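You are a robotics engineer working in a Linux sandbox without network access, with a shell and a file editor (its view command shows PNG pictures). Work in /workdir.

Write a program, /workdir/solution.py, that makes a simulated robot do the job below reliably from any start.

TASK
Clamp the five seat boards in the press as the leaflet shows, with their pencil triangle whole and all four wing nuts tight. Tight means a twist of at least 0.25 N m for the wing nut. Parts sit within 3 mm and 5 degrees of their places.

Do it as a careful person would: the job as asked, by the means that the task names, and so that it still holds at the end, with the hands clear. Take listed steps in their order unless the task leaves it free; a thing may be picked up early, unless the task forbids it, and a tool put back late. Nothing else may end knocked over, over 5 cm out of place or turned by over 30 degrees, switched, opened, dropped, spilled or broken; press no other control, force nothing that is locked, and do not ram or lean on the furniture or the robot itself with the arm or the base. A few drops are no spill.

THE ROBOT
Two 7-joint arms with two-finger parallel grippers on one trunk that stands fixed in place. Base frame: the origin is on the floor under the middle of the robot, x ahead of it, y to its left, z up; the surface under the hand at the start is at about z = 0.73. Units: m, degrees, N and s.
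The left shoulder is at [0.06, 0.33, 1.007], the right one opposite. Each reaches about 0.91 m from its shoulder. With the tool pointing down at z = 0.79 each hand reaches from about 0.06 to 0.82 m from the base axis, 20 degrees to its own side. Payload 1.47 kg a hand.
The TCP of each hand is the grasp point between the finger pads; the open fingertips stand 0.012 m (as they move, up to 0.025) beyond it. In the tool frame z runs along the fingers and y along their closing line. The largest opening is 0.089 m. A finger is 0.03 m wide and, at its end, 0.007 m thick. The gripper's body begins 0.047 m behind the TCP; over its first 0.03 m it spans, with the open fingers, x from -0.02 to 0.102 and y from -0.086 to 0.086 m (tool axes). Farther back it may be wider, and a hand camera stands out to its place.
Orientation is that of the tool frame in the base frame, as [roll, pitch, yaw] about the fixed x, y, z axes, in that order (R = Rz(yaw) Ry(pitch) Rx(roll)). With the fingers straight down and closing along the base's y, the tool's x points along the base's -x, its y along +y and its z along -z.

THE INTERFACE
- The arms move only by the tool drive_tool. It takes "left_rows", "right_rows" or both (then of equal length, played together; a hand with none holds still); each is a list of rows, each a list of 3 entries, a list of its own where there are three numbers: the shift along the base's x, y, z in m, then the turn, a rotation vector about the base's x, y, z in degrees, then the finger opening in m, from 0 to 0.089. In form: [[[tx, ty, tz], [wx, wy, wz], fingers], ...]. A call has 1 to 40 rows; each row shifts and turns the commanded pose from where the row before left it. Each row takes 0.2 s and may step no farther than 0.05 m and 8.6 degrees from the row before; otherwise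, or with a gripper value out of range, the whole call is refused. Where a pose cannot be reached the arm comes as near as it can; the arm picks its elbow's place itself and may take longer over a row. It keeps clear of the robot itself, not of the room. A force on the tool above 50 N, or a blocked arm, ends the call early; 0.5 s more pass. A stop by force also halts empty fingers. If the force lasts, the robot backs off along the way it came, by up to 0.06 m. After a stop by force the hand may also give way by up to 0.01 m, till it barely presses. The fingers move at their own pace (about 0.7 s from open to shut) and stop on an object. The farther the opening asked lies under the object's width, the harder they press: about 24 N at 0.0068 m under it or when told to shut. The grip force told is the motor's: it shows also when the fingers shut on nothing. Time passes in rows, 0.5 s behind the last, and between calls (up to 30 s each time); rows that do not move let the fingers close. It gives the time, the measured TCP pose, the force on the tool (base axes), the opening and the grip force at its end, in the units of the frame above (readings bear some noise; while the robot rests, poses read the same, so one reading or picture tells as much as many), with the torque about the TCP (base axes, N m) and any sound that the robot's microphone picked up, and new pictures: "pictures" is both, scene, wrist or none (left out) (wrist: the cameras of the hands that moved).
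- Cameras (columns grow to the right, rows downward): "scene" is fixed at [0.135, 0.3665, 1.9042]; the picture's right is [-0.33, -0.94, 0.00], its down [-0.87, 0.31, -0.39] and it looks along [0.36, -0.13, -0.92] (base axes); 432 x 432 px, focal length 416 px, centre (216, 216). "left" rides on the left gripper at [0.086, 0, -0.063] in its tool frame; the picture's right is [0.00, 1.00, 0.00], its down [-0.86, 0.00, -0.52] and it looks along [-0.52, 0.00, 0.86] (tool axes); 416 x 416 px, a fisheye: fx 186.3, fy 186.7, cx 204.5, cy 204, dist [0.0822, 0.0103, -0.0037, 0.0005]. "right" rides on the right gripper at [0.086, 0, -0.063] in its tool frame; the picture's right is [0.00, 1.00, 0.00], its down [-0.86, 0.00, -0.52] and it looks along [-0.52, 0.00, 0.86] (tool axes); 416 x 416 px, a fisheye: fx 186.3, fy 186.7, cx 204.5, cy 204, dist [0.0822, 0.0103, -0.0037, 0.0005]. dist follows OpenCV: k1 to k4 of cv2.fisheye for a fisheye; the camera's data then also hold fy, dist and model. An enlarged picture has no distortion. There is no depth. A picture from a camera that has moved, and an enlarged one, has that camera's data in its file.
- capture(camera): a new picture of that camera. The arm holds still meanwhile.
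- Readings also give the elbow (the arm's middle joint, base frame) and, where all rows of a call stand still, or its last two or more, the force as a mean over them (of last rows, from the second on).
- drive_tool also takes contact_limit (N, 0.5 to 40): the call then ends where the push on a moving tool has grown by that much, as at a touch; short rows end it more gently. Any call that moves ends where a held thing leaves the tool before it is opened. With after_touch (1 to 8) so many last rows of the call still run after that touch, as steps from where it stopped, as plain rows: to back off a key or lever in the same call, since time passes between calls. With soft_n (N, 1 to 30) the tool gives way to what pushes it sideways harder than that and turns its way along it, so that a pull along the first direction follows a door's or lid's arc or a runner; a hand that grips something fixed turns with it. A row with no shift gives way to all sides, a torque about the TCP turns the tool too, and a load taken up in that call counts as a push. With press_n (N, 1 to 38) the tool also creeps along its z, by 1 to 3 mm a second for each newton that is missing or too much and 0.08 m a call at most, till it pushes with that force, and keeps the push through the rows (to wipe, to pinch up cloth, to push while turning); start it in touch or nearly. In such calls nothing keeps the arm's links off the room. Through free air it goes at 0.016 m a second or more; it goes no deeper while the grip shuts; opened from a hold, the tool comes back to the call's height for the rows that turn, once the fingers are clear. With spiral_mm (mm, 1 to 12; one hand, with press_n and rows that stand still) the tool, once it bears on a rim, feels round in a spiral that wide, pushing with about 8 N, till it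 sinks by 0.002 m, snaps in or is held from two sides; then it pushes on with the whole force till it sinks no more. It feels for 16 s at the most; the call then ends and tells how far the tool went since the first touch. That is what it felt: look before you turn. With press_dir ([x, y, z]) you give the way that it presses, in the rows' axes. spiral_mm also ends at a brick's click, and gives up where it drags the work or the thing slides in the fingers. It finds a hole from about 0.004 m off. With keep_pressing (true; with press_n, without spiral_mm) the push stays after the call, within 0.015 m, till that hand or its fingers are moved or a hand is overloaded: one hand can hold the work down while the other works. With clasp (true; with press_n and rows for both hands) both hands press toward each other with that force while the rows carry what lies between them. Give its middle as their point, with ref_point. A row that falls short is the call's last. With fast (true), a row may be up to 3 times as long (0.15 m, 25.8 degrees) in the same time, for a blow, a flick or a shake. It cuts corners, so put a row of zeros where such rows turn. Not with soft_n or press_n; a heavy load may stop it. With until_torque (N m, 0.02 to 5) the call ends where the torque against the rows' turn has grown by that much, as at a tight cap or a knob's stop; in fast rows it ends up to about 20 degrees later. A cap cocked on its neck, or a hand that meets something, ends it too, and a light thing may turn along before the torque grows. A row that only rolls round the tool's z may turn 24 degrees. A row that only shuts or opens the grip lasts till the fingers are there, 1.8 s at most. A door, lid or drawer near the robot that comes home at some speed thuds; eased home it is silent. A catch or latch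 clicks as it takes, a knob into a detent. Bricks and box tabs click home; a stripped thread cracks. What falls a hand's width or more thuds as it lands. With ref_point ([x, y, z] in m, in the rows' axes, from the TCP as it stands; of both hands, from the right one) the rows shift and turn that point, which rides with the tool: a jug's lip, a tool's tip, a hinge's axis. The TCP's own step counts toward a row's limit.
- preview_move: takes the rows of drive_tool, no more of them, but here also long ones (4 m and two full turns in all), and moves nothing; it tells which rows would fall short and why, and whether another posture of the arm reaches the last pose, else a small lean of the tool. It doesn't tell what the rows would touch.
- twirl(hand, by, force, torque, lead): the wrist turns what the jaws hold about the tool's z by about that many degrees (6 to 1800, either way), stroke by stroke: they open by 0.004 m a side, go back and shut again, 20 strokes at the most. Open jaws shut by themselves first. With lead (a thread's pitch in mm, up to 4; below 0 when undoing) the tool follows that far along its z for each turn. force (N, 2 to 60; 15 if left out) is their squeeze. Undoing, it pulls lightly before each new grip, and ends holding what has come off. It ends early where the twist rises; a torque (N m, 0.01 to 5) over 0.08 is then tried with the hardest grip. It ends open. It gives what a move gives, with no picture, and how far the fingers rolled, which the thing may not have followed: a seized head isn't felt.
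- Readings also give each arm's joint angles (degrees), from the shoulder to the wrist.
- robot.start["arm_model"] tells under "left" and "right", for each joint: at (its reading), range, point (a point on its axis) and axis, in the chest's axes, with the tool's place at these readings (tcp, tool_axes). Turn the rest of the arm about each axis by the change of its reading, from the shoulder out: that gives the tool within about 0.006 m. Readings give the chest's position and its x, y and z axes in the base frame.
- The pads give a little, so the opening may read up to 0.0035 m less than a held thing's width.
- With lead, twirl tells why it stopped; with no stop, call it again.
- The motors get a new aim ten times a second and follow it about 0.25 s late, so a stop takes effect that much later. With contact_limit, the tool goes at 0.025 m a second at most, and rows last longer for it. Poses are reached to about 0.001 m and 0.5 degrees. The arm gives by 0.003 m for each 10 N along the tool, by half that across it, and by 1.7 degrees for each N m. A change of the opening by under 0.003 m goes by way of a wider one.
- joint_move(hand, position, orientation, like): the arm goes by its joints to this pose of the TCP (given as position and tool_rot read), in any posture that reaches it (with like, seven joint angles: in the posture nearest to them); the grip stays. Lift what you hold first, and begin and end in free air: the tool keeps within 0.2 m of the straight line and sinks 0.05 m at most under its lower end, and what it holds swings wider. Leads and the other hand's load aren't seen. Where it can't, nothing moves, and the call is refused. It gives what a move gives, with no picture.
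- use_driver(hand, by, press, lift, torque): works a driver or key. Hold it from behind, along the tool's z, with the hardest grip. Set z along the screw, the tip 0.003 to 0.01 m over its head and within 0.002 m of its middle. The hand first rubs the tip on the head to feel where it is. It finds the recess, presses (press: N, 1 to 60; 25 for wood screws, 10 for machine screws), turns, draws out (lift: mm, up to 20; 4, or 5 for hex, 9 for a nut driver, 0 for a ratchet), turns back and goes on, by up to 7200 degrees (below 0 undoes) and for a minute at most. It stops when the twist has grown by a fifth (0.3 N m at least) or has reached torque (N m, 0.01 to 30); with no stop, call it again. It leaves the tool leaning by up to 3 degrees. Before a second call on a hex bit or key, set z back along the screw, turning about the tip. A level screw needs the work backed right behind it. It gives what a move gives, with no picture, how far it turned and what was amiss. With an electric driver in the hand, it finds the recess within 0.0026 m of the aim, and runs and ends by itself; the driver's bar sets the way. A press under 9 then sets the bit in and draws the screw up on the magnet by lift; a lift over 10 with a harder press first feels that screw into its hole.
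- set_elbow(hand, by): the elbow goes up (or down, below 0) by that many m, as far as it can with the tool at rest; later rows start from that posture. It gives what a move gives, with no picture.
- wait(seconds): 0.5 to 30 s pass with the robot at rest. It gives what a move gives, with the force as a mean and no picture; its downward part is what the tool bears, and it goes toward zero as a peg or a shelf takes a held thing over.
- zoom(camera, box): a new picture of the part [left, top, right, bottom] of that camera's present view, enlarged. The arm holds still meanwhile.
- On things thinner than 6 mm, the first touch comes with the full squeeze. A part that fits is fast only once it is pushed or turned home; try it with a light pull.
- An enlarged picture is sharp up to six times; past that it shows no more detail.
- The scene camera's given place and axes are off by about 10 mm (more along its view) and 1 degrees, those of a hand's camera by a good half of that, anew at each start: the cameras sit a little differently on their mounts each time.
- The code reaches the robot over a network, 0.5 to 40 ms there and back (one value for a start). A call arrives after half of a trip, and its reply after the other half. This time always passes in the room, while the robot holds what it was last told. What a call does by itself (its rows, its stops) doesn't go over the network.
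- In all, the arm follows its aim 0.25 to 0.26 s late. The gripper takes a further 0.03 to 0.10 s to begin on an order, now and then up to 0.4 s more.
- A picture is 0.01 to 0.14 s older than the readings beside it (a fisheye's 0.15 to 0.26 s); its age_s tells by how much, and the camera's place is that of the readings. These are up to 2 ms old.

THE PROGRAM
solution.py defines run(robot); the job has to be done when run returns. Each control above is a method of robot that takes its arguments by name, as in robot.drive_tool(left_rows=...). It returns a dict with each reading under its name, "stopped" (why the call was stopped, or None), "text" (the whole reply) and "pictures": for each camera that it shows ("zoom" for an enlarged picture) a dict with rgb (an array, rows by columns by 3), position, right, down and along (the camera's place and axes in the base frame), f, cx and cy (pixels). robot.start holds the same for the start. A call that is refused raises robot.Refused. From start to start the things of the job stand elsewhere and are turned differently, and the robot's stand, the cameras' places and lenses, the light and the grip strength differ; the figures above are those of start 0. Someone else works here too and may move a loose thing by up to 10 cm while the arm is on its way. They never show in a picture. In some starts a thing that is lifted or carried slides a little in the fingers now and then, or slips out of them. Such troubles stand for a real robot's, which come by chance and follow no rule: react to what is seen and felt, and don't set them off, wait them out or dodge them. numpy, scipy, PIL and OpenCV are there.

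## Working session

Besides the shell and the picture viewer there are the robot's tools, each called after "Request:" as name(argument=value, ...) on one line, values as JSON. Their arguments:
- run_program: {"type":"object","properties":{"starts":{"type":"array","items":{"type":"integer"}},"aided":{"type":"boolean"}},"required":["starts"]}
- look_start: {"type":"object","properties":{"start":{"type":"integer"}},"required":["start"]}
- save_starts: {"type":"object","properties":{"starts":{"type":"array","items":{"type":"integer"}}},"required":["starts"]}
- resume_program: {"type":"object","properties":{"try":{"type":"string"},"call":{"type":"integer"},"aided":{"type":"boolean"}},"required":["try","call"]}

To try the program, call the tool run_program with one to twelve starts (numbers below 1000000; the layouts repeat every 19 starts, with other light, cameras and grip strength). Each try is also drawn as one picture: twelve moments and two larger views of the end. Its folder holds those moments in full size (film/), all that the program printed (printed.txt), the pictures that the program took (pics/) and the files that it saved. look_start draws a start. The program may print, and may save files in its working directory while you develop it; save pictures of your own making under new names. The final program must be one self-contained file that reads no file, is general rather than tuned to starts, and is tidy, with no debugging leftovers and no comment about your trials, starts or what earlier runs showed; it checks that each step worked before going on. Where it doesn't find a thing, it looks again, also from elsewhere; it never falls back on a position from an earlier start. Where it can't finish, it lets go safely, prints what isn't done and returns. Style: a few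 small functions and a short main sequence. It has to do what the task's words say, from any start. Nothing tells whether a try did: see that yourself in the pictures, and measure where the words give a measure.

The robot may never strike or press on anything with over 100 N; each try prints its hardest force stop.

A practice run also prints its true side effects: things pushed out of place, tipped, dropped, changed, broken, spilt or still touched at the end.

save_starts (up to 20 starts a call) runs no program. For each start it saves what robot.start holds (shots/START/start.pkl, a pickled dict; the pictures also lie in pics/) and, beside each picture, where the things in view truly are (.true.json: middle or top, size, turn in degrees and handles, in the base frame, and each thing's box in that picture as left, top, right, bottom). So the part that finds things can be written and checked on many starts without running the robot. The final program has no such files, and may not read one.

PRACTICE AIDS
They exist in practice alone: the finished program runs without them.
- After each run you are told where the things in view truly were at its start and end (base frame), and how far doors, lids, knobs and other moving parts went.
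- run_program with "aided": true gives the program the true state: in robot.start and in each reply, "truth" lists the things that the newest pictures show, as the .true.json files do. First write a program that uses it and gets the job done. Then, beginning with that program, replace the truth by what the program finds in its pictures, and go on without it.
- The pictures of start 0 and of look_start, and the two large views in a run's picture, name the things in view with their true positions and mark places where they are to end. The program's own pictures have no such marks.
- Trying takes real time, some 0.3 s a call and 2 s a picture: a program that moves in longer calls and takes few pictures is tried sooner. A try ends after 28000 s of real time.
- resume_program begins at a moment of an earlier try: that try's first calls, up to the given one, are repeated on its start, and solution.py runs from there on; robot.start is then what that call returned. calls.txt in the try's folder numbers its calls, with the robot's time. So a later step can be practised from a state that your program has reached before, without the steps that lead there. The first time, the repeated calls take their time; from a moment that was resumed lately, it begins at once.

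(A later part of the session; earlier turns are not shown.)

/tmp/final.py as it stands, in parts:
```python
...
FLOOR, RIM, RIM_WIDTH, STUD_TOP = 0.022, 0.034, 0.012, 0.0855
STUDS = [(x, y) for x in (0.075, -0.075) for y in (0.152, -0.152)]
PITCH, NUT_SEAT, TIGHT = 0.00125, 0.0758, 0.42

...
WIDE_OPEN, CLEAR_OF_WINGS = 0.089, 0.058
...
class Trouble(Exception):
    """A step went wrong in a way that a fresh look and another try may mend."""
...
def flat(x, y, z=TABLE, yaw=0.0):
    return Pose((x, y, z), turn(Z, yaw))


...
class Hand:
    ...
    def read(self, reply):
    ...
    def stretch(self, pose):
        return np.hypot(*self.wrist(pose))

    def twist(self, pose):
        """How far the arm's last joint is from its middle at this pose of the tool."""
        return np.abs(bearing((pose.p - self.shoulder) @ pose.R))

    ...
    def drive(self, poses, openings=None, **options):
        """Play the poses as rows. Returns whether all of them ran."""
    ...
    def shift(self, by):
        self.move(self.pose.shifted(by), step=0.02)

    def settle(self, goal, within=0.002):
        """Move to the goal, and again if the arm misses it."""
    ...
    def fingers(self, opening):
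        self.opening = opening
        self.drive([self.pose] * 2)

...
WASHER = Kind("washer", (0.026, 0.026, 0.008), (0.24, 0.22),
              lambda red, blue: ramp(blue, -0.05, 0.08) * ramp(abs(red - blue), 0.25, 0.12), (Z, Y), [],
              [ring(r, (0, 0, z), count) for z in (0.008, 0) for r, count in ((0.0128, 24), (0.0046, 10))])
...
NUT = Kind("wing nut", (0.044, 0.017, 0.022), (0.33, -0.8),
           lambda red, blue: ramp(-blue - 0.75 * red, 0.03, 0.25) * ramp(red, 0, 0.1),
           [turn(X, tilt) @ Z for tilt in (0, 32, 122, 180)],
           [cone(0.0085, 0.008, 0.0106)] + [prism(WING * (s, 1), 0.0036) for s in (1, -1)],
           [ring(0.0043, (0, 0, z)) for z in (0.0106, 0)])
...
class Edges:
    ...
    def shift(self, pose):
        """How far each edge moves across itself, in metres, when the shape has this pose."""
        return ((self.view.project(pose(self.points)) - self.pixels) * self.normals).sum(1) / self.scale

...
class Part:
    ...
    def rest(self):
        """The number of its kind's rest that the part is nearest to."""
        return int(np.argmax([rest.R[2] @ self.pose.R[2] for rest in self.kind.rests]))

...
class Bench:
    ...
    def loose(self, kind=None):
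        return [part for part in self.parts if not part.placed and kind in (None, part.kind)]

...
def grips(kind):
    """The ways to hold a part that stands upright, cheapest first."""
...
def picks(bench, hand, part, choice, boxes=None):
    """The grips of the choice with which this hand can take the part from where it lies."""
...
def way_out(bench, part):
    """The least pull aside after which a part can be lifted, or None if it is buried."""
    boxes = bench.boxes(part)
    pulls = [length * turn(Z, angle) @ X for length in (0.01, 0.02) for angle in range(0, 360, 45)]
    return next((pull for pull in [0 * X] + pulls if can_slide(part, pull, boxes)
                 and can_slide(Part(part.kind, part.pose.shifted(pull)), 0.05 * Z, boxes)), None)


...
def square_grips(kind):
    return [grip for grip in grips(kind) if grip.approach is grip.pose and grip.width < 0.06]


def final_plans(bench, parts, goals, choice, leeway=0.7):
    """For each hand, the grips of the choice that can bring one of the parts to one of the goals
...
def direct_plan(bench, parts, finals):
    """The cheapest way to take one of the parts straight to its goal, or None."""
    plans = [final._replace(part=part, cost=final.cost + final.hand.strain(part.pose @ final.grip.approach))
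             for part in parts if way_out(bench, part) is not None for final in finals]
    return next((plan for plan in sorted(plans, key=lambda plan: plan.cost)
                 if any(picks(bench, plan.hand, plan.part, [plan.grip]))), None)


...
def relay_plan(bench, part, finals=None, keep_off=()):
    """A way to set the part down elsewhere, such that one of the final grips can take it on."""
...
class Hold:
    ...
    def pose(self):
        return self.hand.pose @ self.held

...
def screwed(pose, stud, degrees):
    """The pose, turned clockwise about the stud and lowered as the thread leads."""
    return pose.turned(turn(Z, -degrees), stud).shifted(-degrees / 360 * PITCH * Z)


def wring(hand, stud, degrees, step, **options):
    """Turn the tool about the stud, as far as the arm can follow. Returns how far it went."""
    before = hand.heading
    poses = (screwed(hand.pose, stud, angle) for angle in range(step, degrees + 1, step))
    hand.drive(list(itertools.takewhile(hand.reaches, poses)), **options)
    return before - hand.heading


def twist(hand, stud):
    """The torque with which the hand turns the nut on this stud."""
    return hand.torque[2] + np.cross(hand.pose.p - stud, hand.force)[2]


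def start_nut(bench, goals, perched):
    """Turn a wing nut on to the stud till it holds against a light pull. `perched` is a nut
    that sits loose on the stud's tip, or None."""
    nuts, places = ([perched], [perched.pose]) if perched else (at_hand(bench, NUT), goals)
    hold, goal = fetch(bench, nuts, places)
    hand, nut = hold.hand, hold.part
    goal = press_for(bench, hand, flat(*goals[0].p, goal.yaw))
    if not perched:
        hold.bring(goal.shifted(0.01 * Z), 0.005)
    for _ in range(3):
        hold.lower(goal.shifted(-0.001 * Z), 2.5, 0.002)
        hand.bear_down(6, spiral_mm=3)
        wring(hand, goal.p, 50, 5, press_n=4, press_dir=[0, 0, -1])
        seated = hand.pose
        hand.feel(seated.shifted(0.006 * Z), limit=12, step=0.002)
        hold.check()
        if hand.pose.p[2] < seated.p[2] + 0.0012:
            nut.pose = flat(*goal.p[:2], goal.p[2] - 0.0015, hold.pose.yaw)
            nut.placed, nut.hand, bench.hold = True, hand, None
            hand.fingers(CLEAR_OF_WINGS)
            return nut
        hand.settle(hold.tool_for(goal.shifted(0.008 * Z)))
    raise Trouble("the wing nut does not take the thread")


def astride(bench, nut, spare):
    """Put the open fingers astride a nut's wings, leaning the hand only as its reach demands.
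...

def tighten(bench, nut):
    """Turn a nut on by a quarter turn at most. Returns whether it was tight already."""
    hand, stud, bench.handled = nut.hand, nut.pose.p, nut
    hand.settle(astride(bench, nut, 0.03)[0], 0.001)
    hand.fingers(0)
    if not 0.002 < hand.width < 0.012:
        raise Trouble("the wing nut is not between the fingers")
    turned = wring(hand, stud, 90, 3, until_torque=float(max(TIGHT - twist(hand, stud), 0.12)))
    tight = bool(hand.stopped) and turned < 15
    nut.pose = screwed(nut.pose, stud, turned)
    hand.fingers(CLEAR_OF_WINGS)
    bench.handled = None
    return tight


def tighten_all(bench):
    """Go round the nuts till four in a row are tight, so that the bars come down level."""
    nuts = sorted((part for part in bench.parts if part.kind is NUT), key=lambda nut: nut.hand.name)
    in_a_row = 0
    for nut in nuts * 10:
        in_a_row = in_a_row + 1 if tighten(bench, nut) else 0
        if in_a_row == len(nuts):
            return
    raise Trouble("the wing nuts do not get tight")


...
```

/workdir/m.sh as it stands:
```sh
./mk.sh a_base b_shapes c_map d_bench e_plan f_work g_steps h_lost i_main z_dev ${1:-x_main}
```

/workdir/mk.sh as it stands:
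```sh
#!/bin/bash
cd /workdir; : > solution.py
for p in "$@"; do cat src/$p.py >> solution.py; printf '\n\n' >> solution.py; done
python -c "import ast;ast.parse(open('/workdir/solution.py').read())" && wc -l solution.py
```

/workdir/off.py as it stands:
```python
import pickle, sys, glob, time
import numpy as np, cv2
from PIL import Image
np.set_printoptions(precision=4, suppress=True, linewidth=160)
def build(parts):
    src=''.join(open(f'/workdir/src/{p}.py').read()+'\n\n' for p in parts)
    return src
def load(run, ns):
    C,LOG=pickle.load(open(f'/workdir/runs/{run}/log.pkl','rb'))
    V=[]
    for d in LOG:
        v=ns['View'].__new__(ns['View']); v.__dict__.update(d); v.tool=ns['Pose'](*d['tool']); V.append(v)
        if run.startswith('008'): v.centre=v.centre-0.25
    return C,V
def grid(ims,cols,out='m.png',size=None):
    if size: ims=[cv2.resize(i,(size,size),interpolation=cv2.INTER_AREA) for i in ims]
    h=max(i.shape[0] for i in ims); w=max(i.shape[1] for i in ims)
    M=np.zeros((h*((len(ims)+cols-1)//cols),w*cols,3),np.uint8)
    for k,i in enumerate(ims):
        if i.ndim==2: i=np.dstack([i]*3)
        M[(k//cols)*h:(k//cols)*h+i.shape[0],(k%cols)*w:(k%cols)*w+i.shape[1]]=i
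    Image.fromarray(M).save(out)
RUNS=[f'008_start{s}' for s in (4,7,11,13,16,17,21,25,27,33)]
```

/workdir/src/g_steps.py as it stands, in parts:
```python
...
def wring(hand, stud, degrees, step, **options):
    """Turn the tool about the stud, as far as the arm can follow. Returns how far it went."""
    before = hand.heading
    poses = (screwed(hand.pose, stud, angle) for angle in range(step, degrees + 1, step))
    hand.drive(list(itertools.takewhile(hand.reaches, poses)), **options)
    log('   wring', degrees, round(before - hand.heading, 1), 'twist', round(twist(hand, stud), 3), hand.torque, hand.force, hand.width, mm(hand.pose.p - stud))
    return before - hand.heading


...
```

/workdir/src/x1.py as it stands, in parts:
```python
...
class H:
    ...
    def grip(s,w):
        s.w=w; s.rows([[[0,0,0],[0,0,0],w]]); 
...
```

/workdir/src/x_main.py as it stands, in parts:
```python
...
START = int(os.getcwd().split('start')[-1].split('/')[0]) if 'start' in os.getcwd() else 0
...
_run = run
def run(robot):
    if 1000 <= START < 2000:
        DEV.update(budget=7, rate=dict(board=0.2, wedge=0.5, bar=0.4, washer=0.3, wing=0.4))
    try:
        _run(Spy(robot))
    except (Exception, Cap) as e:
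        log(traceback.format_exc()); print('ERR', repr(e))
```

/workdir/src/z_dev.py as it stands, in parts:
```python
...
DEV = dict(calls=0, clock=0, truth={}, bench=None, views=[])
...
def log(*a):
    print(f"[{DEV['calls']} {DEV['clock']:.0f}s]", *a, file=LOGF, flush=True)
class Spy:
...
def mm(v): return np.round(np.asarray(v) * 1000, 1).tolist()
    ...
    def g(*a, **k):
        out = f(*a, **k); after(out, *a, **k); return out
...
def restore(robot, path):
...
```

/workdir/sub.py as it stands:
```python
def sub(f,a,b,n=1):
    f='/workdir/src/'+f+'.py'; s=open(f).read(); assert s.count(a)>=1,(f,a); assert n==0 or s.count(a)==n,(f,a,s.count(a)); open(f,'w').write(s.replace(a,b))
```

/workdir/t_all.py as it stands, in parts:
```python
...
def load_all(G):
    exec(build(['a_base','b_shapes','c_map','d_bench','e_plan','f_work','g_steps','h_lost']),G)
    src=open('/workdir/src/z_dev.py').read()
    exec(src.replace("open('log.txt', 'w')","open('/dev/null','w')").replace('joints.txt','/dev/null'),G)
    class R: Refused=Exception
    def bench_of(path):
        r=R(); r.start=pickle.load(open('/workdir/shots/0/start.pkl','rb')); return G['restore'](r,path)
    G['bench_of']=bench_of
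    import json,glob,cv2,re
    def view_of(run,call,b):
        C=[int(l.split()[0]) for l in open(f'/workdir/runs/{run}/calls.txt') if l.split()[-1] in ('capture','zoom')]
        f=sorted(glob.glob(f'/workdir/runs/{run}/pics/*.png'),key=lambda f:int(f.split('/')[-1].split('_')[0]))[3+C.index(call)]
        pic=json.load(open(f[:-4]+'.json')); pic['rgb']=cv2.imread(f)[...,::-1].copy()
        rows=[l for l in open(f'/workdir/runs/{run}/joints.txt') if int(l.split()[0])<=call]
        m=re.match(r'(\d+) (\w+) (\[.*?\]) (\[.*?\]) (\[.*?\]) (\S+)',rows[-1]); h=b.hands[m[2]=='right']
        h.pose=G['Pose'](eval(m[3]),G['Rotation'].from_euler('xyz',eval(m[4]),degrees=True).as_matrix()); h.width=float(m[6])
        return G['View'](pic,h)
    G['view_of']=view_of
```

```bash
cd /workdir; for r in runs/029_start*; do echo "== $r"; grep -E "centring|sighted True wedge .*752.0|EXC|Traceback" $r/log.txt | cut -c1-120; done; echo; grep -E "clamp|wring 90" runs/029_start220/log.txt | tail -16 | cut -c1-140; sed -n 1,79p src/x_probe.py | head -90
```

```text
== runs/029_start1006
[403 597s]    centring -0.3 [-0.9  3.1  3.8]
[406 599s] sighted True wedge 0.94 [644.6, -64.3, 752.0] yaw -179.8 tilt 0.0
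== runs/029_start1007
[523 761s]    centring -1.1 [1.1 1.2 2.8]
[524 762s]    centring 0.3 [1.3 0.8 2.3]
[527 764s] sighted True wedge 1.00 [645.7, 86.4, 752.0] yaw -179.7 tilt 0.0
== runs/029_start219
[294 407s]    centring 0.0 [-1.1 -3.   2. ]
[297 409s] sighted True wedge 0.87 [645.0, -12.2, 752.0] yaw 180.0 tilt 0.0
== runs/029_start220
[280 386s]    centring -0.3 [-0.9 -0.6  2.8]
[283 388s] sighted True wedge 0.87 [645.8, -62.5, 752.0] yaw 180.0 tilt 0.0

[552 1164s]    clamp 0.0053 [-0.1  1.   0.5] [-0.11  0.02  0.01]
[553 1169s]    wring 90 62.7 twist 0.03 [-0.1   0.13  0.04] [-0.6  2.6  0.2] 0.0046 [-4.1, 1.7, 38.8]
[562 1186s]    clamp 0.004 [ 1.8 -1.8 -0.6] [-0.04  0.03  0.04]
[563 1190s]    wring 90 32.9 twist -0.08 [ 0.01  0.17 -0.08] [-0.2 -0.2  1. ] 0.004 [0.6, -0.6, 37.2]
[570 1200s]    clamp 0.004 [-0.4  1.8 -0.1] [ 0.01 -0.03 -0.04]
[571 1206s]    wring 90 89.3 twist 0.376 [-0.02  0.06  0.38] [-3.   2.4  0.7] 0.0043 [-1.0, -0.6, 36.5]
[579 1222s]    clamp 0.0038 [ 1.8 -0.6  0.6] [ 0.06 -0.05  0.07]
[580 1228s]    wring 90 31.9 twist -0.1 [-0.01  0.26 -0.1 ] [ 0.2 -0.3  1.7] 0.0038 [-1.7, 0.1, 37.7]
[585 1236s]    clamp 0.0051 [0.8 0.1 0.4] [-0.05  0.07  0.  ]
[586 1239s]    wring 90 14.9 twist 0.118 [-0.05  0.04  0.12] [1.6 2.  0.5] 0.0051 [-3.2, -2.9, 38.7]
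[593 1254s]    clamp 0.004 [ 1.7 -1.8  0.4] [-0.06  0.18  0.14]
[594 1255s]    wring 90 0.4 twist 0.23 [-0.02 -0.17  0.23] [-2.4 -0.1  0.9] 0.004 [-0.8, -0.2, 37.0]
[599 1263s]    clamp 0.0039 [-3.4  0.   0.3] [0.25 0.08 0.16]
[600 1264s]    wring 90 1.2 twist -0.199 [-0.17  0.01 -0.2 ] [ 1.  -0.8 -0.2] 0.0039 [-0.9, -0.2, 36.9]
[608 1280s]    clamp 0.0042 [-0.1  0.4  2. ] [-0.1  0.2  0. ]
[609 1282s]    wring 90 13.2 twist -0.19 [ 0.03  0.2  -0.19] [1.7 0.2 1.4] 0.0042 [-0.6, 0.1, 39.0]
def truth(hand, names=('nut', 'bar', 'washer')):
    hand.capture()
    return [(t['name'][-3:], mm(t['centre']), t['yaw'], t['tilt']) for t in DEV['last'] if any(n in t['name'] for n in names) and t['centre'][2] > 0.77]


def spanner(hand, nut, heading, spare=0.008):
    arm = hand.arm_bearing(nut.p)
    for lean in range(0, 30, 2):
        R = tool_axes(heading, turn(Z, arm) @ (0, -lean, 0))
        pose = Pose(nut.p + (0.0168 + 0.0085 * np.tan(np.radians(lean))) * Z - (fingertip(0.01) - 0.004) * R[:, 2], R)
        if hand.stretch(pose) < ARM_SPAN - spare:
            break
    return pose


def rolls(pose, degrees):
    return [pose @ Pose(R=turn(Z, angle)) for angle in np.linspace(0, degrees, int(abs(degrees) / 23) + 2)[1:]]


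def spin(bench, hand, nut, degrees):
    arm = hand.arm_bearing(nut.pose.p)
    hand.fingers(0.058)
    while degrees > 1:
        start = spanner(hand, nut.pose, arm + 30 + wrap(nut.pose.yaw - arm - 30, 180))
        stroke = min(degrees, 180, wrap(nut.pose.yaw - arm - 30, 180) + 120)
        if np.linalg.norm(turn_between(hand.pose.R, start.R)) > 5:
            hand.move(start)
        forth = rolls(start, stroke + 14)
        back = rolls(forth[-1], -194) if degrees - stroke > 1 else []
        poses = [start] * 2 + forth + forth[-1:] * 3 + back + back[-1:]
        openings = [0.058] + [0.011] * (len(forth) + 3) + [0.058] * 40
        t = DEV['clock']
        hand.drive(poses, openings)
        nut.pose, degrees = screwed(nut.pose, nut.pose.p, stroke), degrees - stroke
        log('   spun', round(stroke), round(DEV['clock'] - t, 1), 'model', mm(nut.pose.p), round(nut.pose.yaw), hand.joints, hand.force, mm(hand.pose.p - start.p), round(heading_and_lean(start.R)[1] @ heading_and_lean(start.R)[1]) ** .5)


def clamp(bench, hand, nut):
    arm = hand.arm_bearing(nut.pose.p)
    start = spanner(hand, nut.pose, arm + 20 + wrap(nut.pose.yaw - arm - 20, 180), 0.03)
    if np.linalg.norm(hand.pose.p - start.p) > 0.02:
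        bench.use(hand)
        travel(bench, hand, start.shifted(0.02 * Z), 0.058)
    hand.opening = 0.058
    hand.move(start)
    hand.settle(start)
    hand.fingers(0)
    log('   clamp', hand.width, hand.force, hand.torque)


def run(robot):
    bench = restore(robot, '/workdir/runs/016_start3/state/step12.pkl')
    DEV['settle'] = True
    try:
        nuts = []
        for stud in STUDS[::-1]:
            hand, nut = start_nut(bench, stud)
            log('truth', truth(hand, ('nut',)), 'model', show(nut.pose))
            spin(bench, hand, nut, 1800)
            log('truth', truth(hand, ('nut',)), 'model', show(nut.pose))
            hand.shift(0.04 * Z)
            nuts.append((hand, nut))
            log('elbow', hand.joints)
            hand.read(hand.robot.set_elbow(hand=hand.name, by=0.2))
            log('elbow', hand.joints)
        dump(bench, 'spun')
        log('STEP spun', [h.name for h, n in nuts])
        for k in range(12):
            for hand, nut in nuts[:2]:
                clamp(bench, hand, nut)
                for _ in range(3):
                    nut.pose = screwed(nut.pose, nut.pose.p, wring(hand, nut.pose.p, 15, 3))
                    t = twist(hand, nut.pose.p)
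                    if t > 0.5: break
                log('truth', truth(hand))
                hand.fingers(0.058); hand.shift(0.04 * Z)
            if t > 0.5: break
    except Exception as e:
        log(traceback.format_exc()); print('ERR', e)
```

View /workdir/runs/029_start220/film.png

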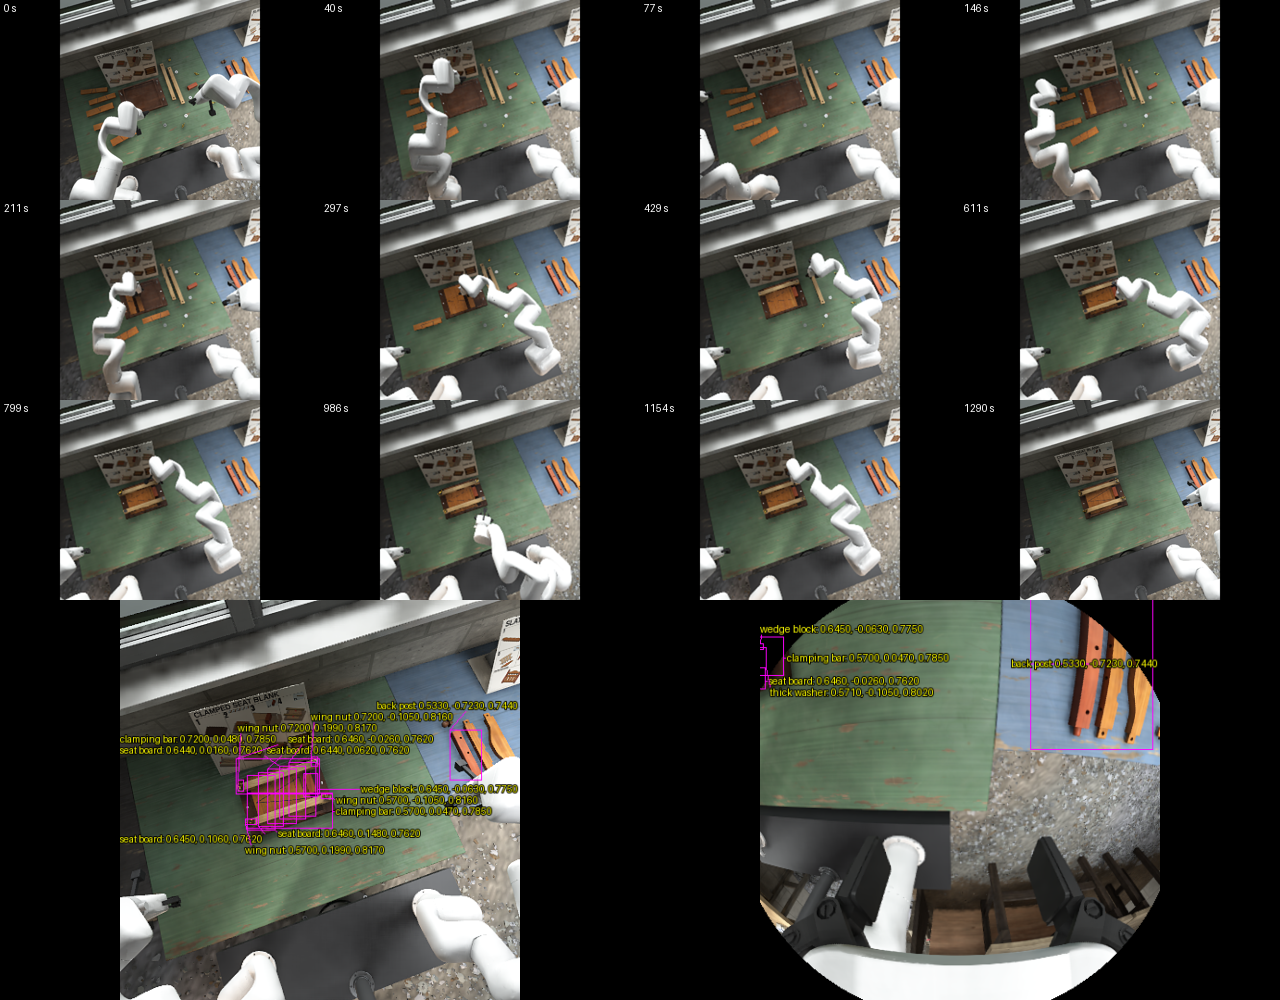

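```bash
cd /workdir; tail -3 runs/029_start220/calls.txt; cat > src/x_tight.py <<'E'
DEV['bench'] = None
def run(robot):
    name = 'runs/' + open('/workdir/probe.txt').read().strip()
    bench = restore(robot, f'/workdir/{name}/state/end.pkl')
    try:
        nuts = [p for p in bench.parts if p.kind is NUT]
        for nut in sorted(nuts, key=lambda n: -n.pose.p[1]):
            nut.hand = hand = bench.hands[int(nut.pose.p[1] < bench.press.p[1])]
            stud = nut.pose.p
            hand.settle(astride(bench, nut, 0.03)[0], 0.001)
            hand.drive([hand.pose] * 5)
            zero = twist(hand, stud)
            hand.fingers(0)
            h0, out = hand.heading, []
            for k in range(22):
                hand.drive([hand.pose] * 4)
                out.append((round(h0 - hand.heading, 1), round(float(twist(hand, stud) - zero), 2)))
                if out[-1][1] > 0.6: break
                hand.drive([screwed(hand.pose, stud, 1.2)] * 2)
            print(hand.name, mm(stud[:2]), hand.width, ' '.join(f'{a}:{t}' for a, t in out))
            hand.fingers(CLEAR_OF_WINGS); hand.shift(0.04 * Z)
    except Exception as e:
        print(traceback.format_exc())
E
echo 029_start220 > probe.txt; ./m.sh x_tight
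```

```text
612 1285.5 s drive_tool
613 1286.4 s drive_tool
614 1290.5 s drive_tool
2231 solution.py
```

Request:
resume_program(try="029_start220", call=614)

```text
start 220: the program ran to its end; ended at 1462 s after 135 calls; force stops 0; side effects: none; picture: runs/030_start220/film.png
truly, at the start (base frame, m): seat board middle [0.664, 0.4, 0.74], turned 1.0 degrees; seat board middle [0.836, 0.41, 0.74], turned 168.0 degrees; seat board middle [0.398, 0.269, 0.74], turned 10.0 degrees; seat board middle [0.745, 0.361, 0.74], turned 180.0 degrees; seat board middle [0.533, 0.371, 0.74], turned -2.0 degrees; wedge block middle [0.6, -0.368, 0.753], turned 8.0 degrees; clamping bar middle [0.71, -0.195, 0.743], turned -1.0 degrees; clamping bar middle [0.657, -0.247, 0.743], turned 0.0 degrees; thick washer middle [0.376, -0.052, 0.734], turned -141.0 degrees; thick washer middle [0.52, -0.322, 0.734], turned 78.0 degrees; thick washer middle [0.391, -0.235, 0.734], turned -125.0 degrees; thick washer middle [0.77, -0.296, 0.734], turned 138.0 degrees; wing nut middle [0.419, -0.477, 0.741], turned 77.0 degrees; wing nut middle [0.326, -0.184, 0.741], turned 132.0 degrees; wing nut middle [0.695, -0.45, 0.741], turned -130.0 degrees; wing nut middle [0.896, -0.279, 0.741], turned -40.0 degrees
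truly, at the end (base frame, m): seat board middle [0.646, 0.148, 0.762], turned -90.0 degrees; seat board middle [0.645, 0.106, 0.762], turned -90.0 degrees; seat board middle [0.645, 0.062, 0.762], turned -90.0 degrees; seat board middle [0.644, 0.016, 0.762], turned -90.0 degrees; seat board middle [0.646, -0.026, 0.762], turned -90.0 degrees; wedge block middle [0.645, -0.063, 0.775], turned 90.0 degrees; clamping bar middle [0.72, 0.048, 0.785], turned 90.0 degrees; clamping bar middle [0.57, 0.047, 0.785], turned 90.0 degrees; thick washer middle [0.571, 0.198, 0.802], turned -126.0 degrees; thick washer middle [0.72, -0.105, 0.802], turned 80.0 degrees; thick washer middle [0.72, 0.199, 0.802], turned -82.0 degrees; thick washer middle [0.571, -0.105, 0.802], turned 162.0 degrees; wing nut middle [0.57, 0.199, 0.817], turned -98.0 degrees; wing nut middle [0.72, 0.199, 0.817], turned 172.0 degrees; wing nut middle [0.72, -0.105, 0.816], turned 170.0 degrees; wing nut middle [0.57, -0.105, 0.816], turned -104.0 degrees
left [719.4, 199.5] 0.0048 -0.0:0.08 0.7:0.35 1.7:0.49 2.7:0.62
left [569.7, 198.8] 0.0046 0.0:-0.07 0.7:0.13 1.9:0.25 3.1:0.24 4.1:0.29 5.7:0.34 6.6:0.26 7.7:0.42 9.0:0.35 10.1:0.4 11.4:0.42 12.4:0.51 13.4:0.48 14.4:0.57 15.7:0.58 16.9:0.63
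right [720.0, -105.1] 0.0053 0.0:0.01 0.6:0.18 1.5:0.28 2.8:0.3 3.8:0.34 5.0:0.35 6.2:0.34 7.4:0.4 8.8:0.39 9.8:0.4 11.2:0.42 12.1:0.46 13.5:0.45 14.5:0.47 15.6:0.48 16.9:0.47 17.9:0.51 18.9:0.51 20.2:0.57 21.3:0.55 22.5:0.6 23.9:0.62
right [570.9, -105.3] 0.005 0.0:0.06 0.6:0.29 1.7:0.36 2.8:0.42 4.0:0.43 5.0:0.52 6.2:0.47 7.4:0.53 8.5:0.45 9.7:0.56 10.7:0.55 12.0:0.61
```

```bash
cd /workdir; grep -c -i -E "sound|crack" runs/030_start220/log.txt; python - <<'E'
from sub import sub
sub('a_base','PITCH, NUT_SEAT, TIGHT = 0.00125, 0.0758, 0.42','''# The thread's pitch, a seated nut's height, and the twist aimed at: twice what is asked, in N m.
PITCH, NUT_SEAT, TIGHT = 0.00125, 0.0758, 0.5''')
sub('g_steps','''def wring(hand, stud, degrees, step, **options):
    """Turn the tool about the stud, as far as the arm can follow. Returns how far it went."""
    before = hand.heading
    poses = (screwed(hand.pose, stud, angle) for angle in range(step, degrees + 1, step))
    hand.drive(list(itertools.takewhile(hand.reaches, poses)), **options)
''','''def wring(hand, stud, degrees, **options):
    """Turn the tool about the stud, as far as the arm can follow, and rest. Returns how far it went."""
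    before, angles = hand.heading, np.linspace(0, degrees, int(np.ceil(degrees / 5)) + 1)[1:]
    poses = list(itertools.takewhile(hand.reaches, (screwed(hand.pose, stud, angle) for angle in angles)))
    hand.drive(poses + poses[-1:] * 3, **options)
''')
sub('g_steps',"log('   wring', degrees, ","log('   wring', round(degrees, 1), ")
sub('g_steps','wring(hand, goal.p, 50, 5, press_n=4','wring(hand, goal.p, 50, press_n=4')
s=open('src/g_steps.py').read()
a=s.index('def tighten(bench, nut):'); b=s.index('def tighten_all')
new='''def pinched_twist(hand, stud):
    """The torque with which the shut fingers turn the nut on this stud."""
    if not 0.002 < hand.width < 0.012:
        raise Trouble("the wing nut is not between the fingers")
    return hand.torque[2] + np.cross(hand.pose.p - stud, hand.force)[2]


def tighten(bench, nut):
    """Turn a nut on by about a quarter turn at most, in steps that shrink as the twist grows.
    Returns whether it bears the full twist at rest and was nearly that tight before."""
    hand, stud, bench.handled = nut.hand, nut.pose.p, nut
    hand.settle(astride(bench, nut, 0.03)[0], 0.001)
    hand.fingers(0)
    log('   clamp', hand.width, hand.force, hand.torque)
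    turned, steps = 0, 0
    while (lack := TIGHT - pinched_twist(hand, stud)) > 0 and turned < 85 and steps < 16:
        turned += wring(hand, stud, np.clip(lack / 0.035, 2, 12) if steps else 2)
        steps += 1
    log('   tightened', round(turned, 1), steps, round(TIGHT - lack, 2))
    nut.pose = screwed(nut.pose, stud, turned)
    hand.fingers(CLEAR_OF_WINGS)
    bench.handled = None
    return lack <= 0 and turned < 8


'''
s=s[:a]+new+s[b:]
a=s.index('def twist(hand, stud):'); b=s.index('def start_nut')
s=s[:a]+s[b:]
open('src/g_steps.py','w').write(s)
open('src/z_dev.py','a').write('''
def twist(hand, stud): return hand.torque[2] + np.cross(hand.pose.p - stud, hand.force)[2]
def measure(bench):
    for nut in sorted([p for p in bench.parts if p.kind is NUT], key=lambda n: n.hand.name):
        hand, stud = nut.hand, nut.pose.p
        hand.settle(astride(bench, nut, 0.03)[0], 0.001)
        hand.fingers(0)
        h0, out = hand.heading, []
        for k in range(6):
            hand.drive([screwed(hand.pose, stud, 1.2)] * 5)
            out.append((round(h0 - hand.heading, 1), round(float(twist(hand, stud)), 2)))
            if out[-1][1] > 0.6: break
        print(' |', hand.name[0], ' '.join(f'{a}:{t}' for a, t in out), end='')
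        hand.fingers(CLEAR_OF_WINGS); hand.shift(0.04 * Z)
''')
sub('x_main',"        _run(Spy(robot))\n","        _run(Spy(robot))\n        if 2000 <= START < 3000: measure(DEV['bench'])\n")
E
python final.py /tmp/final.py | grep -v "UNDEFINED top"; ./m.sh; python -c "print([s%19 for s in (2000,2001,2002,2003)], 217%19, 215%19, [s for s in range(2000,2020) if s%19 in (8,6)])"
```

```text
0
2107 lines
2275 solution.py
[5, 6, 7, 8] 8 6 [2001, 2003]
```

Request:
run_program(starts=[2000,2001,2003])

```text
start 2000: the program ran to its end; ended at 1554 s after 793 calls; force stops 0; side effects: none; picture: runs/031_start2000/film.png
truly, at the start (base frame, m): seat board middle [0.618, 0.489, 0.74], turned 173.0 degrees; seat board middle [0.86, 0.516, 0.74], turned -47.0 degrees; seat board middle [0.523, 0.483, 0.74], turned 3.0 degrees; seat board middle [0.71, 0.478, 0.74], turned -173.0 degrees; seat board middle [0.427, 0.338, 0.74], turned 170.0 degrees; wedge block middle [0.888, -0.222, 0.753], turned 34.0 degrees; clamping bar middle [0.719, -0.086, 0.743], turned 4.0 degrees; clamping bar middle [0.657, -0.147, 0.743], turned 0.0 degrees; thick washer middle [0.317, -0.103, 0.734], turned -138.0 degrees; thick washer middle [0.762, -0.228, 0.734], turned -168.0 degrees; thick washer middle [0.383, -0.235, 0.734], turned 143.0 degrees; thick washer middle [0.473, -0.081, 0.734], turned 97.0 degrees; wing nut middle [0.428, 0.151, 0.741], turned -39.0 degrees; wing nut middle [0.476, -0.354, 0.741], turned 178.0 degrees; wing nut middle [0.693, -0.243, 0.741], turned -34.0 degrees; wing nut middle [0.567, -0.224, 0.741], turned 168.0 degrees
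truly, at the end (base frame, m): seat board middle [0.645, 0.248, 0.762], turned -90.0 degrees; seat board middle [0.644, 0.206, 0.762], turned -90.0 degrees; seat board middle [0.645, 0.162, 0.762], turned -90.0 degrees; seat board middle [0.645, 0.116, 0.762], turned -90.0 degrees; seat board middle [0.645, 0.074, 0.762], turned -90.0 degrees; wedge block middle [0.646, 0.037, 0.775], turned -90.0 degrees; clamping bar middle [0.721, 0.148, 0.785], turned -90.0 degrees; clamping bar middle [0.57, 0.147, 0.785], turned 90.0 degrees; thick washer middle [0.72, 0.298, 0.802], turned -73.0 degrees; thick washer middle [0.571, -0.005, 0.802], turned -172.0 degrees; thick washer middle [0.571, 0.299, 0.802], turned -164.0 degrees; thick washer middle [0.72, -0.006, 0.802], turned 92.0 degrees; wing nut middle [0.72, 0.299, 0.817], turned -29.0 degrees; wing nut middle [0.72, -0.005, 0.816], turned 150.0 degrees; wing nut middle [0.57, -0.005, 0.816], turned -23.0 degrees; wing nut middle [0.57, 0.299, 0.817], turned 151.0 degrees
done 1485.5
 | l 1.2:0.71 | l 1.1:0.68 | r 1.0:0.42 2.3:0.55 3.3:0.56 4.6:0.45 5.6:0.47 6.8:0.47 | r 0.7:0.48 1.9:0.48 3.0:0.58 4.2:0.59 5.5:0.56 6.6:0.57

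start 2001: the program ran to its end; ended at 1674 s after 869 calls; force stops 0; side effects: none; picture: runs/031_start2001/film.png
truly, at the start (base frame, m): seat board middle [0.655, 0.531, 0.74], turned 4.0 degrees; seat board middle [0.834, 0.54, 0.74], turned 176.0 degrees; seat board middle [0.344, 0.474, 0.74], turned 159.0 degrees; seat board middle [0.748, 0.546, 0.74], turned 180.0 degrees; seat board middle [0.568, 0.536, 0.74], turned -5.0 degrees; wedge block middle [0.802, -0.302, 0.753], turned -163.0 degrees; clamping bar middle [0.622, -0.031, 0.743], turned -7.0 degrees; clamping bar middle [0.697, -0.11, 0.743], turned 2.0 degrees; thick washer middle [0.686, -0.344, 0.734], turned -55.0 degrees; thick washer middle [0.443, -0.124, 0.734], turned -76.0 degrees; thick washer middle [0.747, -0.198, 0.734], turned 8.0 degrees; thick washer middle [0.839, -0.056, 0.734], turned 178.0 degrees; wing nut middle [0.681, -0.202, 0.741], turned -148.0 degrees; wing nut middle [0.392, 0.085, 0.741], turned -86.0 degrees; wing nut middle [0.725, -0.263, 0.741], turned -78.0 degrees; wing nut middle [0.608, -0.216, 0.741], turned -64.0 degrees
truly, at the end (base frame, m): seat board middle [0.644, 0.298, 0.762], turned -90.0 degrees; seat board middle [0.644, 0.256, 0.762], turned -90.0 degrees; seat board middle [0.644, 0.212, 0.762], turned -90.0 degrees; seat board middle [0.644, 0.166, 0.762], turned -90.0 degrees; seat board middle [0.645, 0.124, 0.762], turned -90.0 degrees; wedge block middle [0.645, 0.086, 0.775], turned 90.0 degrees; clamping bar middle [0.721, 0.196, 0.785], turned -90.0 degrees; clamping bar middle [0.57, 0.198, 0.785], turned 90.0 degrees; thick washer middle [0.721, 0.045, 0.802], turned -25.0 degrees; thick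 washer middle [0.719, 0.348, 0.802], turned -19.0 degrees; thick washer middle [0.57, 0.349, 0.802], turned 80.0 degrees; thick washer middle [0.571, 0.044, 0.802], turned 100.0 degrees; wing nut middle [0.72, 0.045, 0.816], turned 153.0 degrees; wing nut middle [0.72, 0.349, 0.817], turned -18.0 degrees; wing nut middle [0.57, 0.045, 0.816], turned -22.0 degrees; wing nut middle [0.57, 0.349, 0.817], turned -26.0 degrees
done 1612.1
 | l 1.1:0.73 | l 1.4:0.73 | r 0.9:0.51 1.9:0.66 | r 0.7:0.44 1.8:0.6 2.9:0.47 4.0:0.58 5.3:0.63

start 2003: the program ran to its end; ended at 772 s after 495 calls; force stops 0; side effects: none; picture: runs/031_start2003/film.png
truly, at the start (base frame, m): seat board middle [0.735, 0.513, 0.74], turned 3.0 degrees; seat board middle [0.917, 0.45, 0.74], turned -95.0 degrees; seat board middle [0.554, 0.509, 0.74], turned -8.0 degrees; seat board middle [0.655, 0.523, 0.74], turned -172.0 degrees; seat board middle [0.386, 0.41, 0.74], turned -141.0 degrees; wedge block middle [0.797, -0.373, 0.753], turned -87.0 degrees; clamping bar middle [0.63, -0.075, 0.743], turned -1.0 degrees; clamping bar middle [0.695, -0.171, 0.743], turned -4.0 degrees; thick washer middle [0.506, -0.244, 0.734], turned 56.0 degrees; thick washer middle [0.413, -0.058, 0.734], turned -122.0 degrees; thick washer middle [0.424, -0.282, 0.734], turned -126.0 degrees; thick washer middle [0.906, -0.164, 0.734], turned 13.0 degrees; wing nut middle [0.515, 0.08, 0.741], turned 42.0 degrees; wing nut middle [0.766, -0.225, 0.741], turned 172.0 degrees; wing nut middle [0.686, -0.262, 0.741], turned -140.0 degrees; wing nut middle [0.563, -0.38, 0.741], turned -75.0 degrees
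truly, at the end (base frame, m): seat board middle [0.694, 0.248, 0.762], turned -90.0 degrees; seat board middle [0.694, 0.206, 0.762], turned -90.0 degrees; seat board middle [0.694, 0.162, 0.762], turned -90.0 degrees; seat board middle [0.694, 0.116, 0.762], turned -90.0 degrees; seat board middle [0.694, 0.074, 0.762], turned -90.0 degrees; wedge block middle [0.696, 0.037, 0.775], turned -90.0 degrees; clamping bar middle [0.621, 0.147, 0.785], turned 90.0 degrees; clamping bar middle [0.77, 0.147, 0.785], turned -90.0 degrees; thick washer middle [0.769, -0.006, 0.802], turned 88.0 degrees; thick washer middle [0.413, -0.058, 0.734], turned -122.0 degrees; thick washer middle [0.77, 0.299, 0.802], turned -72.0 degrees; thick washer middle [0.621, 0.298, 0.802], turned 113.0 degrees; wing nut middle [0.515, 0.08, 0.741], turned 42.0 degrees; wing nut middle [0.766, -0.225, 0.741], turned 172.0 degrees; wing nut middle [0.686, -0.262, 0.741], turned -140.0 degrees; wing nut middle [0.563, -0.38, 0.741], turned -75.0 degrees
T 6 bar is not where it was; T 9 SLIP; T 11 no washer is within reach; T 11 no washer is within reach; T 11 no washer is within reach; T 11 no washer is within reach; T 11 no washer is within reach; T 11 no washer is within reach; Not finished: no washer is within reach.
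Not yet in place: washer, wing nut, wing nut, wing nut, wing nut. The wing nuts are not yet tight.
ERR AttributeError("'NoneType' object has no attribute 'name'")
```

```bash
cd /workdir; grep -v -E "UNWIND|   ->" runs/031_start2003/log.txt | awk '/STEP 8/{f=1} f' | grep -v "sighted True wing" | cut -c1-200 | head -70; ls runs/031_start2003/state
```

```text
[383 544s] STEP 8 washer
[383 544s] TAKE washer left pitch 0 at [0.0, 0.0, 26.1] open 0.044 skew 0 from [423.9, -281.6, 730.0] yaw -14.6 tilt 0.0 [770.2, 298.7, 798.0] yaw 39.9 tilt 0.0
[387 557s] sighted True washer 0.94 [424.7, -280.7, 730.0] yaw -14.6 tilt 0.0
[390 560s] sighted True washer 0.94 [423.6, -281.0, 730.0] yaw -14.6 tilt 0.0
[395 583s]    in hand 0.96 [2.9, -0.3, 2.7] [0.   0.59 0.  ] moved 0.3 washer 0.96 [772.1, 299.5, 845.5] yaw 39.7 tilt 0.6
[397 585s]    stop: stopped in row 3 (left hand): touch; the c
[397 585s]    lowered [-0.1, -0.8, 17.7] [-0.1  0.4 -0.3]
[398 591s]    stop: stopped in row 3 (left hand): it sank and bears again, or is held from two sides; the comm
[398 591s]    spiral [-1.4, -0.2, 1.3] [0.3 0.  1.1]
[399 592s]    lowered [0.5, 0.1, 1.1] [-1.6 -0.1  4.4]
[402 595s] sighted True washer 0.69 [768.9, 298.5, 798.0] yaw 39.9 tilt 0.0
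[402 595s] STEP 9 washer
[402 595s] TAKE washer left pitch 24 at [0.2, -0.2, 30.4] open 0.044 skew 0 from [505.6, -244.1, 730.0] yaw -14.6 tilt 0.0 [769.5, -5.3, 798.0] yaw 19.9 tilt 0.0
[404 600s] sighted True washer 1.00 [506.3, -243.3, 730.0] yaw -14.6 tilt 0.0
[407 603s] sighted True washer 1.00 [505.8, -243.9, 730.0] yaw -14.6 tilt 0.0
[409 609s]    stop: stopped in row 19 (left hand): the held thing left the tool; the commanded pose is now the
[409 609s] TROUBLE the left hand was stopped: stopped in row 19 (left hand): the held thing left the tool; the commanded pose is now the measured one @ assemble lay put_in over_stud bring travel move
[420 631s] HUNT washer [588.0, -151.0, 750.0] 0.83 1.0 [542.4, -197.2, 738.9] yaw 157.9 tilt 2.3 None
[424 641s] sighted True washer 1.00 [542.2, -197.2, 730.0] yaw 152.9 tilt 0.0
[425 641s] survey right [ 0.588  -0.151   0.7612] 0 16
[425 641s] STEP 9 washer
[425 641s] TAKE washer left pitch 24 at [-0.3, 0.1, 30.4] open 0.044 skew 0 from [542.2, -197.2, 730.0] yaw 152.9 tilt 0.0 [769.5, -5.3, 798.0] yaw 169.9 tilt 0.0
[428 650s] sighted True washer 1.00 [542.8, -196.9, 730.0] yaw 152.9 tilt 0.0
[431 653s] sighted True washer 1.00 [542.3, -197.4, 730.0] yaw 152.9 tilt 0.0
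[434 663s]    in hand 0.66 [1.1, -0.5, 2.5] [-0.    0.24  0.  ] moved 0.3 washer 0.66 [771.0, -5.0, 845.0] yaw 170.0 tilt 0.1
[436 666s]    stop: stopped in row 10 (left hand): touch; the 
[436 666s]    lowered [0.4, -0.7, -0.1] [0.  0.7 1.4]
[439 668s] sighted True washer 0.92 [768.8, -5.8, 798.0] yaw 169.9 tilt 0.0
[439 668s] STEP 10 washer
[439 668s] RELAY washer right pitch 47 at [-7.8, -4.5, 30.0] open 0.044 skew 0 from [906.6, -163.6, 730.0] yaw -14.5 tilt 0.0 [500.0, -0.0, 730.0] yaw 60.0 tilt 0.0
[443 680s] sighted True washer 0.91 [905.9, -164.5, 730.0] yaw -14.5 tilt 0.0
[446 683s] sighted True washer 0.87 [904.8, -164.6, 730.0] yaw -14.5 tilt 0.0
[451 695s]    in hand 1.0 [0.0, 0.4, 1.8] [-0.   -0.95  0.  ] moved 0.6 washer 1.00 [499.4, -0.6, 759.7] yaw 59.8 tilt 1.1
[453 698s]    stop: stopped in row 5 (right hand): touch; the 
[453 698s]    lowered [0.6, 1.1, 4.0] [-1.  -0.1  0.2]
[456 700s] sighted True washer 0.93 [500.4, 1.6, 730.0] yaw 60.0 tilt 0.0
[456 700s] TAKE washer left pitch 0 at [0.0, -0.0, 26.1] open 0.044 skew 0 from [500.4, 1.6, 730.0] yaw 60.0 tilt 0.0 [620.2, 299.0, 798.0] yaw 89.9 tilt 0.0
[461 713s] sighted True washer 1.00 [500.4, 2.9, 730.0] yaw 60.0 tilt 0.0
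[464 716s] sighted True washer 1.00 [499.6, 2.2, 730.0] yaw 60.0 tilt 0.0
[469 730s]    in hand 0.97 [3.5, -0.0, 2.8] [0.   0.73 0.  ] moved 0.6 washer 0.97 [622.6, 299.7, 845.0] yaw 89.5 tilt 0.8
[471 732s]    stop: stopped in row 4 (left hand): touch; the c
[471 732s]    lowered [-0.0, -1.2, 16.8] [-0.6  1.3  0. ]
[472 736s]    stop: stopped in row 3 (left hand): it sank and bears again, or is held from two sides; the comm
[472 736s]    spiral [-0.7, -0.8, -0.3] [-1.  -0.4  0.8]
[473 736s]    lowered [0.7, 0.1, -0.2] [-3.9  0.3  5.8]
[476 739s] sighted True washer 0.95 [620.8, 297.6, 798.0] yaw 89.9 tilt 0.0
[476 739s] STEP 11 washer
[476 739s] TROUBLE no washer is within reach @ assemble lay put_in fetch
[482 748s] survey left [0.6948 0.1469 0.73  ] 0 16
[482 748s] STEP 11 washer
[482 748s] TROUBLE no washer is within reach @ assemble lay put_in fetch
[485 752s] survey left [0.6948 0.1469 0.73  ] 0 16
[485 752s] STEP 11 washer
[485 752s] TROUBLE no washer is within reach @ assemble lay put_in fetch
[488 757s] survey left [0.6948 0.1469 0.73  ] 0 16
[488 757s] STEP 11 washer
[488 757s] TROUBLE no washer is within reach @ assemble lay put_in fetch
[491 761s] survey left [0.6948 0.1469 0.73  ] 0 16
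[491 761s] STEP 11 washer
[491 761s] TROUBLE no washer is within reach @ assemble lay put_in fetch
[494 765s] survey left [0.6948 0.1469 0.73  ] 0 16
[494 765s] STEP 11 washer
[494 765s] TROUBLE no washer is within reach @ assemble lay put_in fetch
[495 772s] Traceback (most recent call last):
  File "solution.py", line 2271, in run
    if 2000 <= START < 3000: measure(DEV['bench'])
                             ~~~~~~~^^^^^^^^^^^^^^
  File "solution.py", line 2213, in measure
    for nut in sorted([p for p in bench.parts if p.kind is NUT], key=lambda n: n.hand.name):
               ~~~~~~^^^^^^^^^^^^^^^^^^^^^^^^^^^^^^^^^^^^^^^^^^^^^^^^^^^^^^^^^^^^^^^^^^^^^^
step0.pkl
step1.pkl
step10.pkl
step11.pkl
step2.pkl
step3.pkl
step4.pkl
step5.pkl
step6.pkl
step7.pkl
step8.pkl
step9.pkl
t318.pkl
t409.pkl
t476.pkl
t482.pkl
t485.pkl
t488.pkl
t491.pkl
t494.pkl
```

```bash
cd /workdir; cat > t_w.py <<'E'
from t_all import *
load_all(globals())
b=bench_of('runs/031_start2003/state/step11.pkl')
print([(p.kind.name,mm(p.pose.p)) for p in b.loose()])
parts=b.loose(WASHER); part=parts[0]
goals=[b.press @ flat(*STUDS[3], FLOOR + 0.046, yaw) for yaw in range(0, 360, 10)]
t=time.time(); finals=final_plans(b,parts,goals,square_grips(WASHER)); print(len(finals),time.time()-t)
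import collections
print(collections.Counter((f.hand.name,round(np.degrees(np.arcsin(f.grip.pose.R[2,0]))),round(f.cost,2)) for f in finals))
print('way_out',way_out(b,part),'direct',direct_plan(b,parts,finals) is not None)
for h in b.hands:
    print(h.name,h.shoulder,len(list(picks(b,h,part,grips(WASHER)))), [(round(h.stretch(part.pose@g.approach),3),round(h.twist(part.pose@g.approach))) for g in grips(WASHER)[:3]])
print('relay',relay_plan(b,part,finals) is not None)
E
python t_w.py; grep -E "washer" runs/031_start2003/log.txt | grep -E "\[4[01][0-9]\.[0-9], -5" | cut -c1-150;  tail -30 runs/031_start2003/log.txt | grep -E "sighted|examine" | cut -c1-150 | tail
```

```text
[('wing nut', [685.9, -261.6, 730.0]), ('wing nut', [562.9, -380.7, 730.0]), ('wing nut', [766.2, -224.6, 730.0]), ('wing nut', [514.1, 80.3, 730.0]), ('washer', [1061.6, -53.0, 730.0])]
192 0.41207456588745117
Counter({('left', 0, np.float64(0.0)): 12, ('right', 0, np.float64(0.0)): 12, ('left', 0, np.float64(0.02)): 12, ('right', 0, np.float64(0.02)): 12, ('left', 0, np.float64(0.3)): 12, ('right', 0, np.float64(0.3)): 12, ('left', 0, np.float64(0.32)): 12, ('right', 0, np.float64(0.32)): 12, ('left', 8, np.float64(0.54)): 12, ('right', 8, np.float64(0.53)): 12, ('left', -8, np.float64(0.57)): 12, ('right', -8, np.float64(0.56)): 12, ('left', 8, np.float64(0.56)): 12, ('right', 8, np.float64(0.56)): 12, ('left', -8, np.float64(0.59)): 12, ('right', -8, np.float64(0.58)): 12})
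way_out [0. 0. 0.] direct False
left [0.0603 0.33   1.0071] 0 [(np.float64(0.996), 17), (np.float64(0.996), 32), (np.float64(0.996), 47)]
right [ 0.0603 -0.33    1.0071] 0 [(np.float64(0.963), 20), (np.float64(0.963), 5), (np.float64(0.963), 10)]
relay False
[89 102s] examine washer 1.00 [412.1, -57.6, 730.0] yaw 13.5 tilt 0.0
[485 752s] sighted True wing nut 0.83 [513.7, 80.2, 730.0] yaw 41.6 tilt 0.0
[488 757s] sighted True wing nut 0.85 [514.0, 80.1, 730.0] yaw 41.6 tilt 0.0
[491 761s] sighted True wing nut 0.85 [513.7, 80.1, 730.0] yaw 41.5 tilt 0.0
[494 765s] sighted True wing nut 0.84 [514.1, 80.3, 730.0] yaw 41.6 tilt 0.0
```

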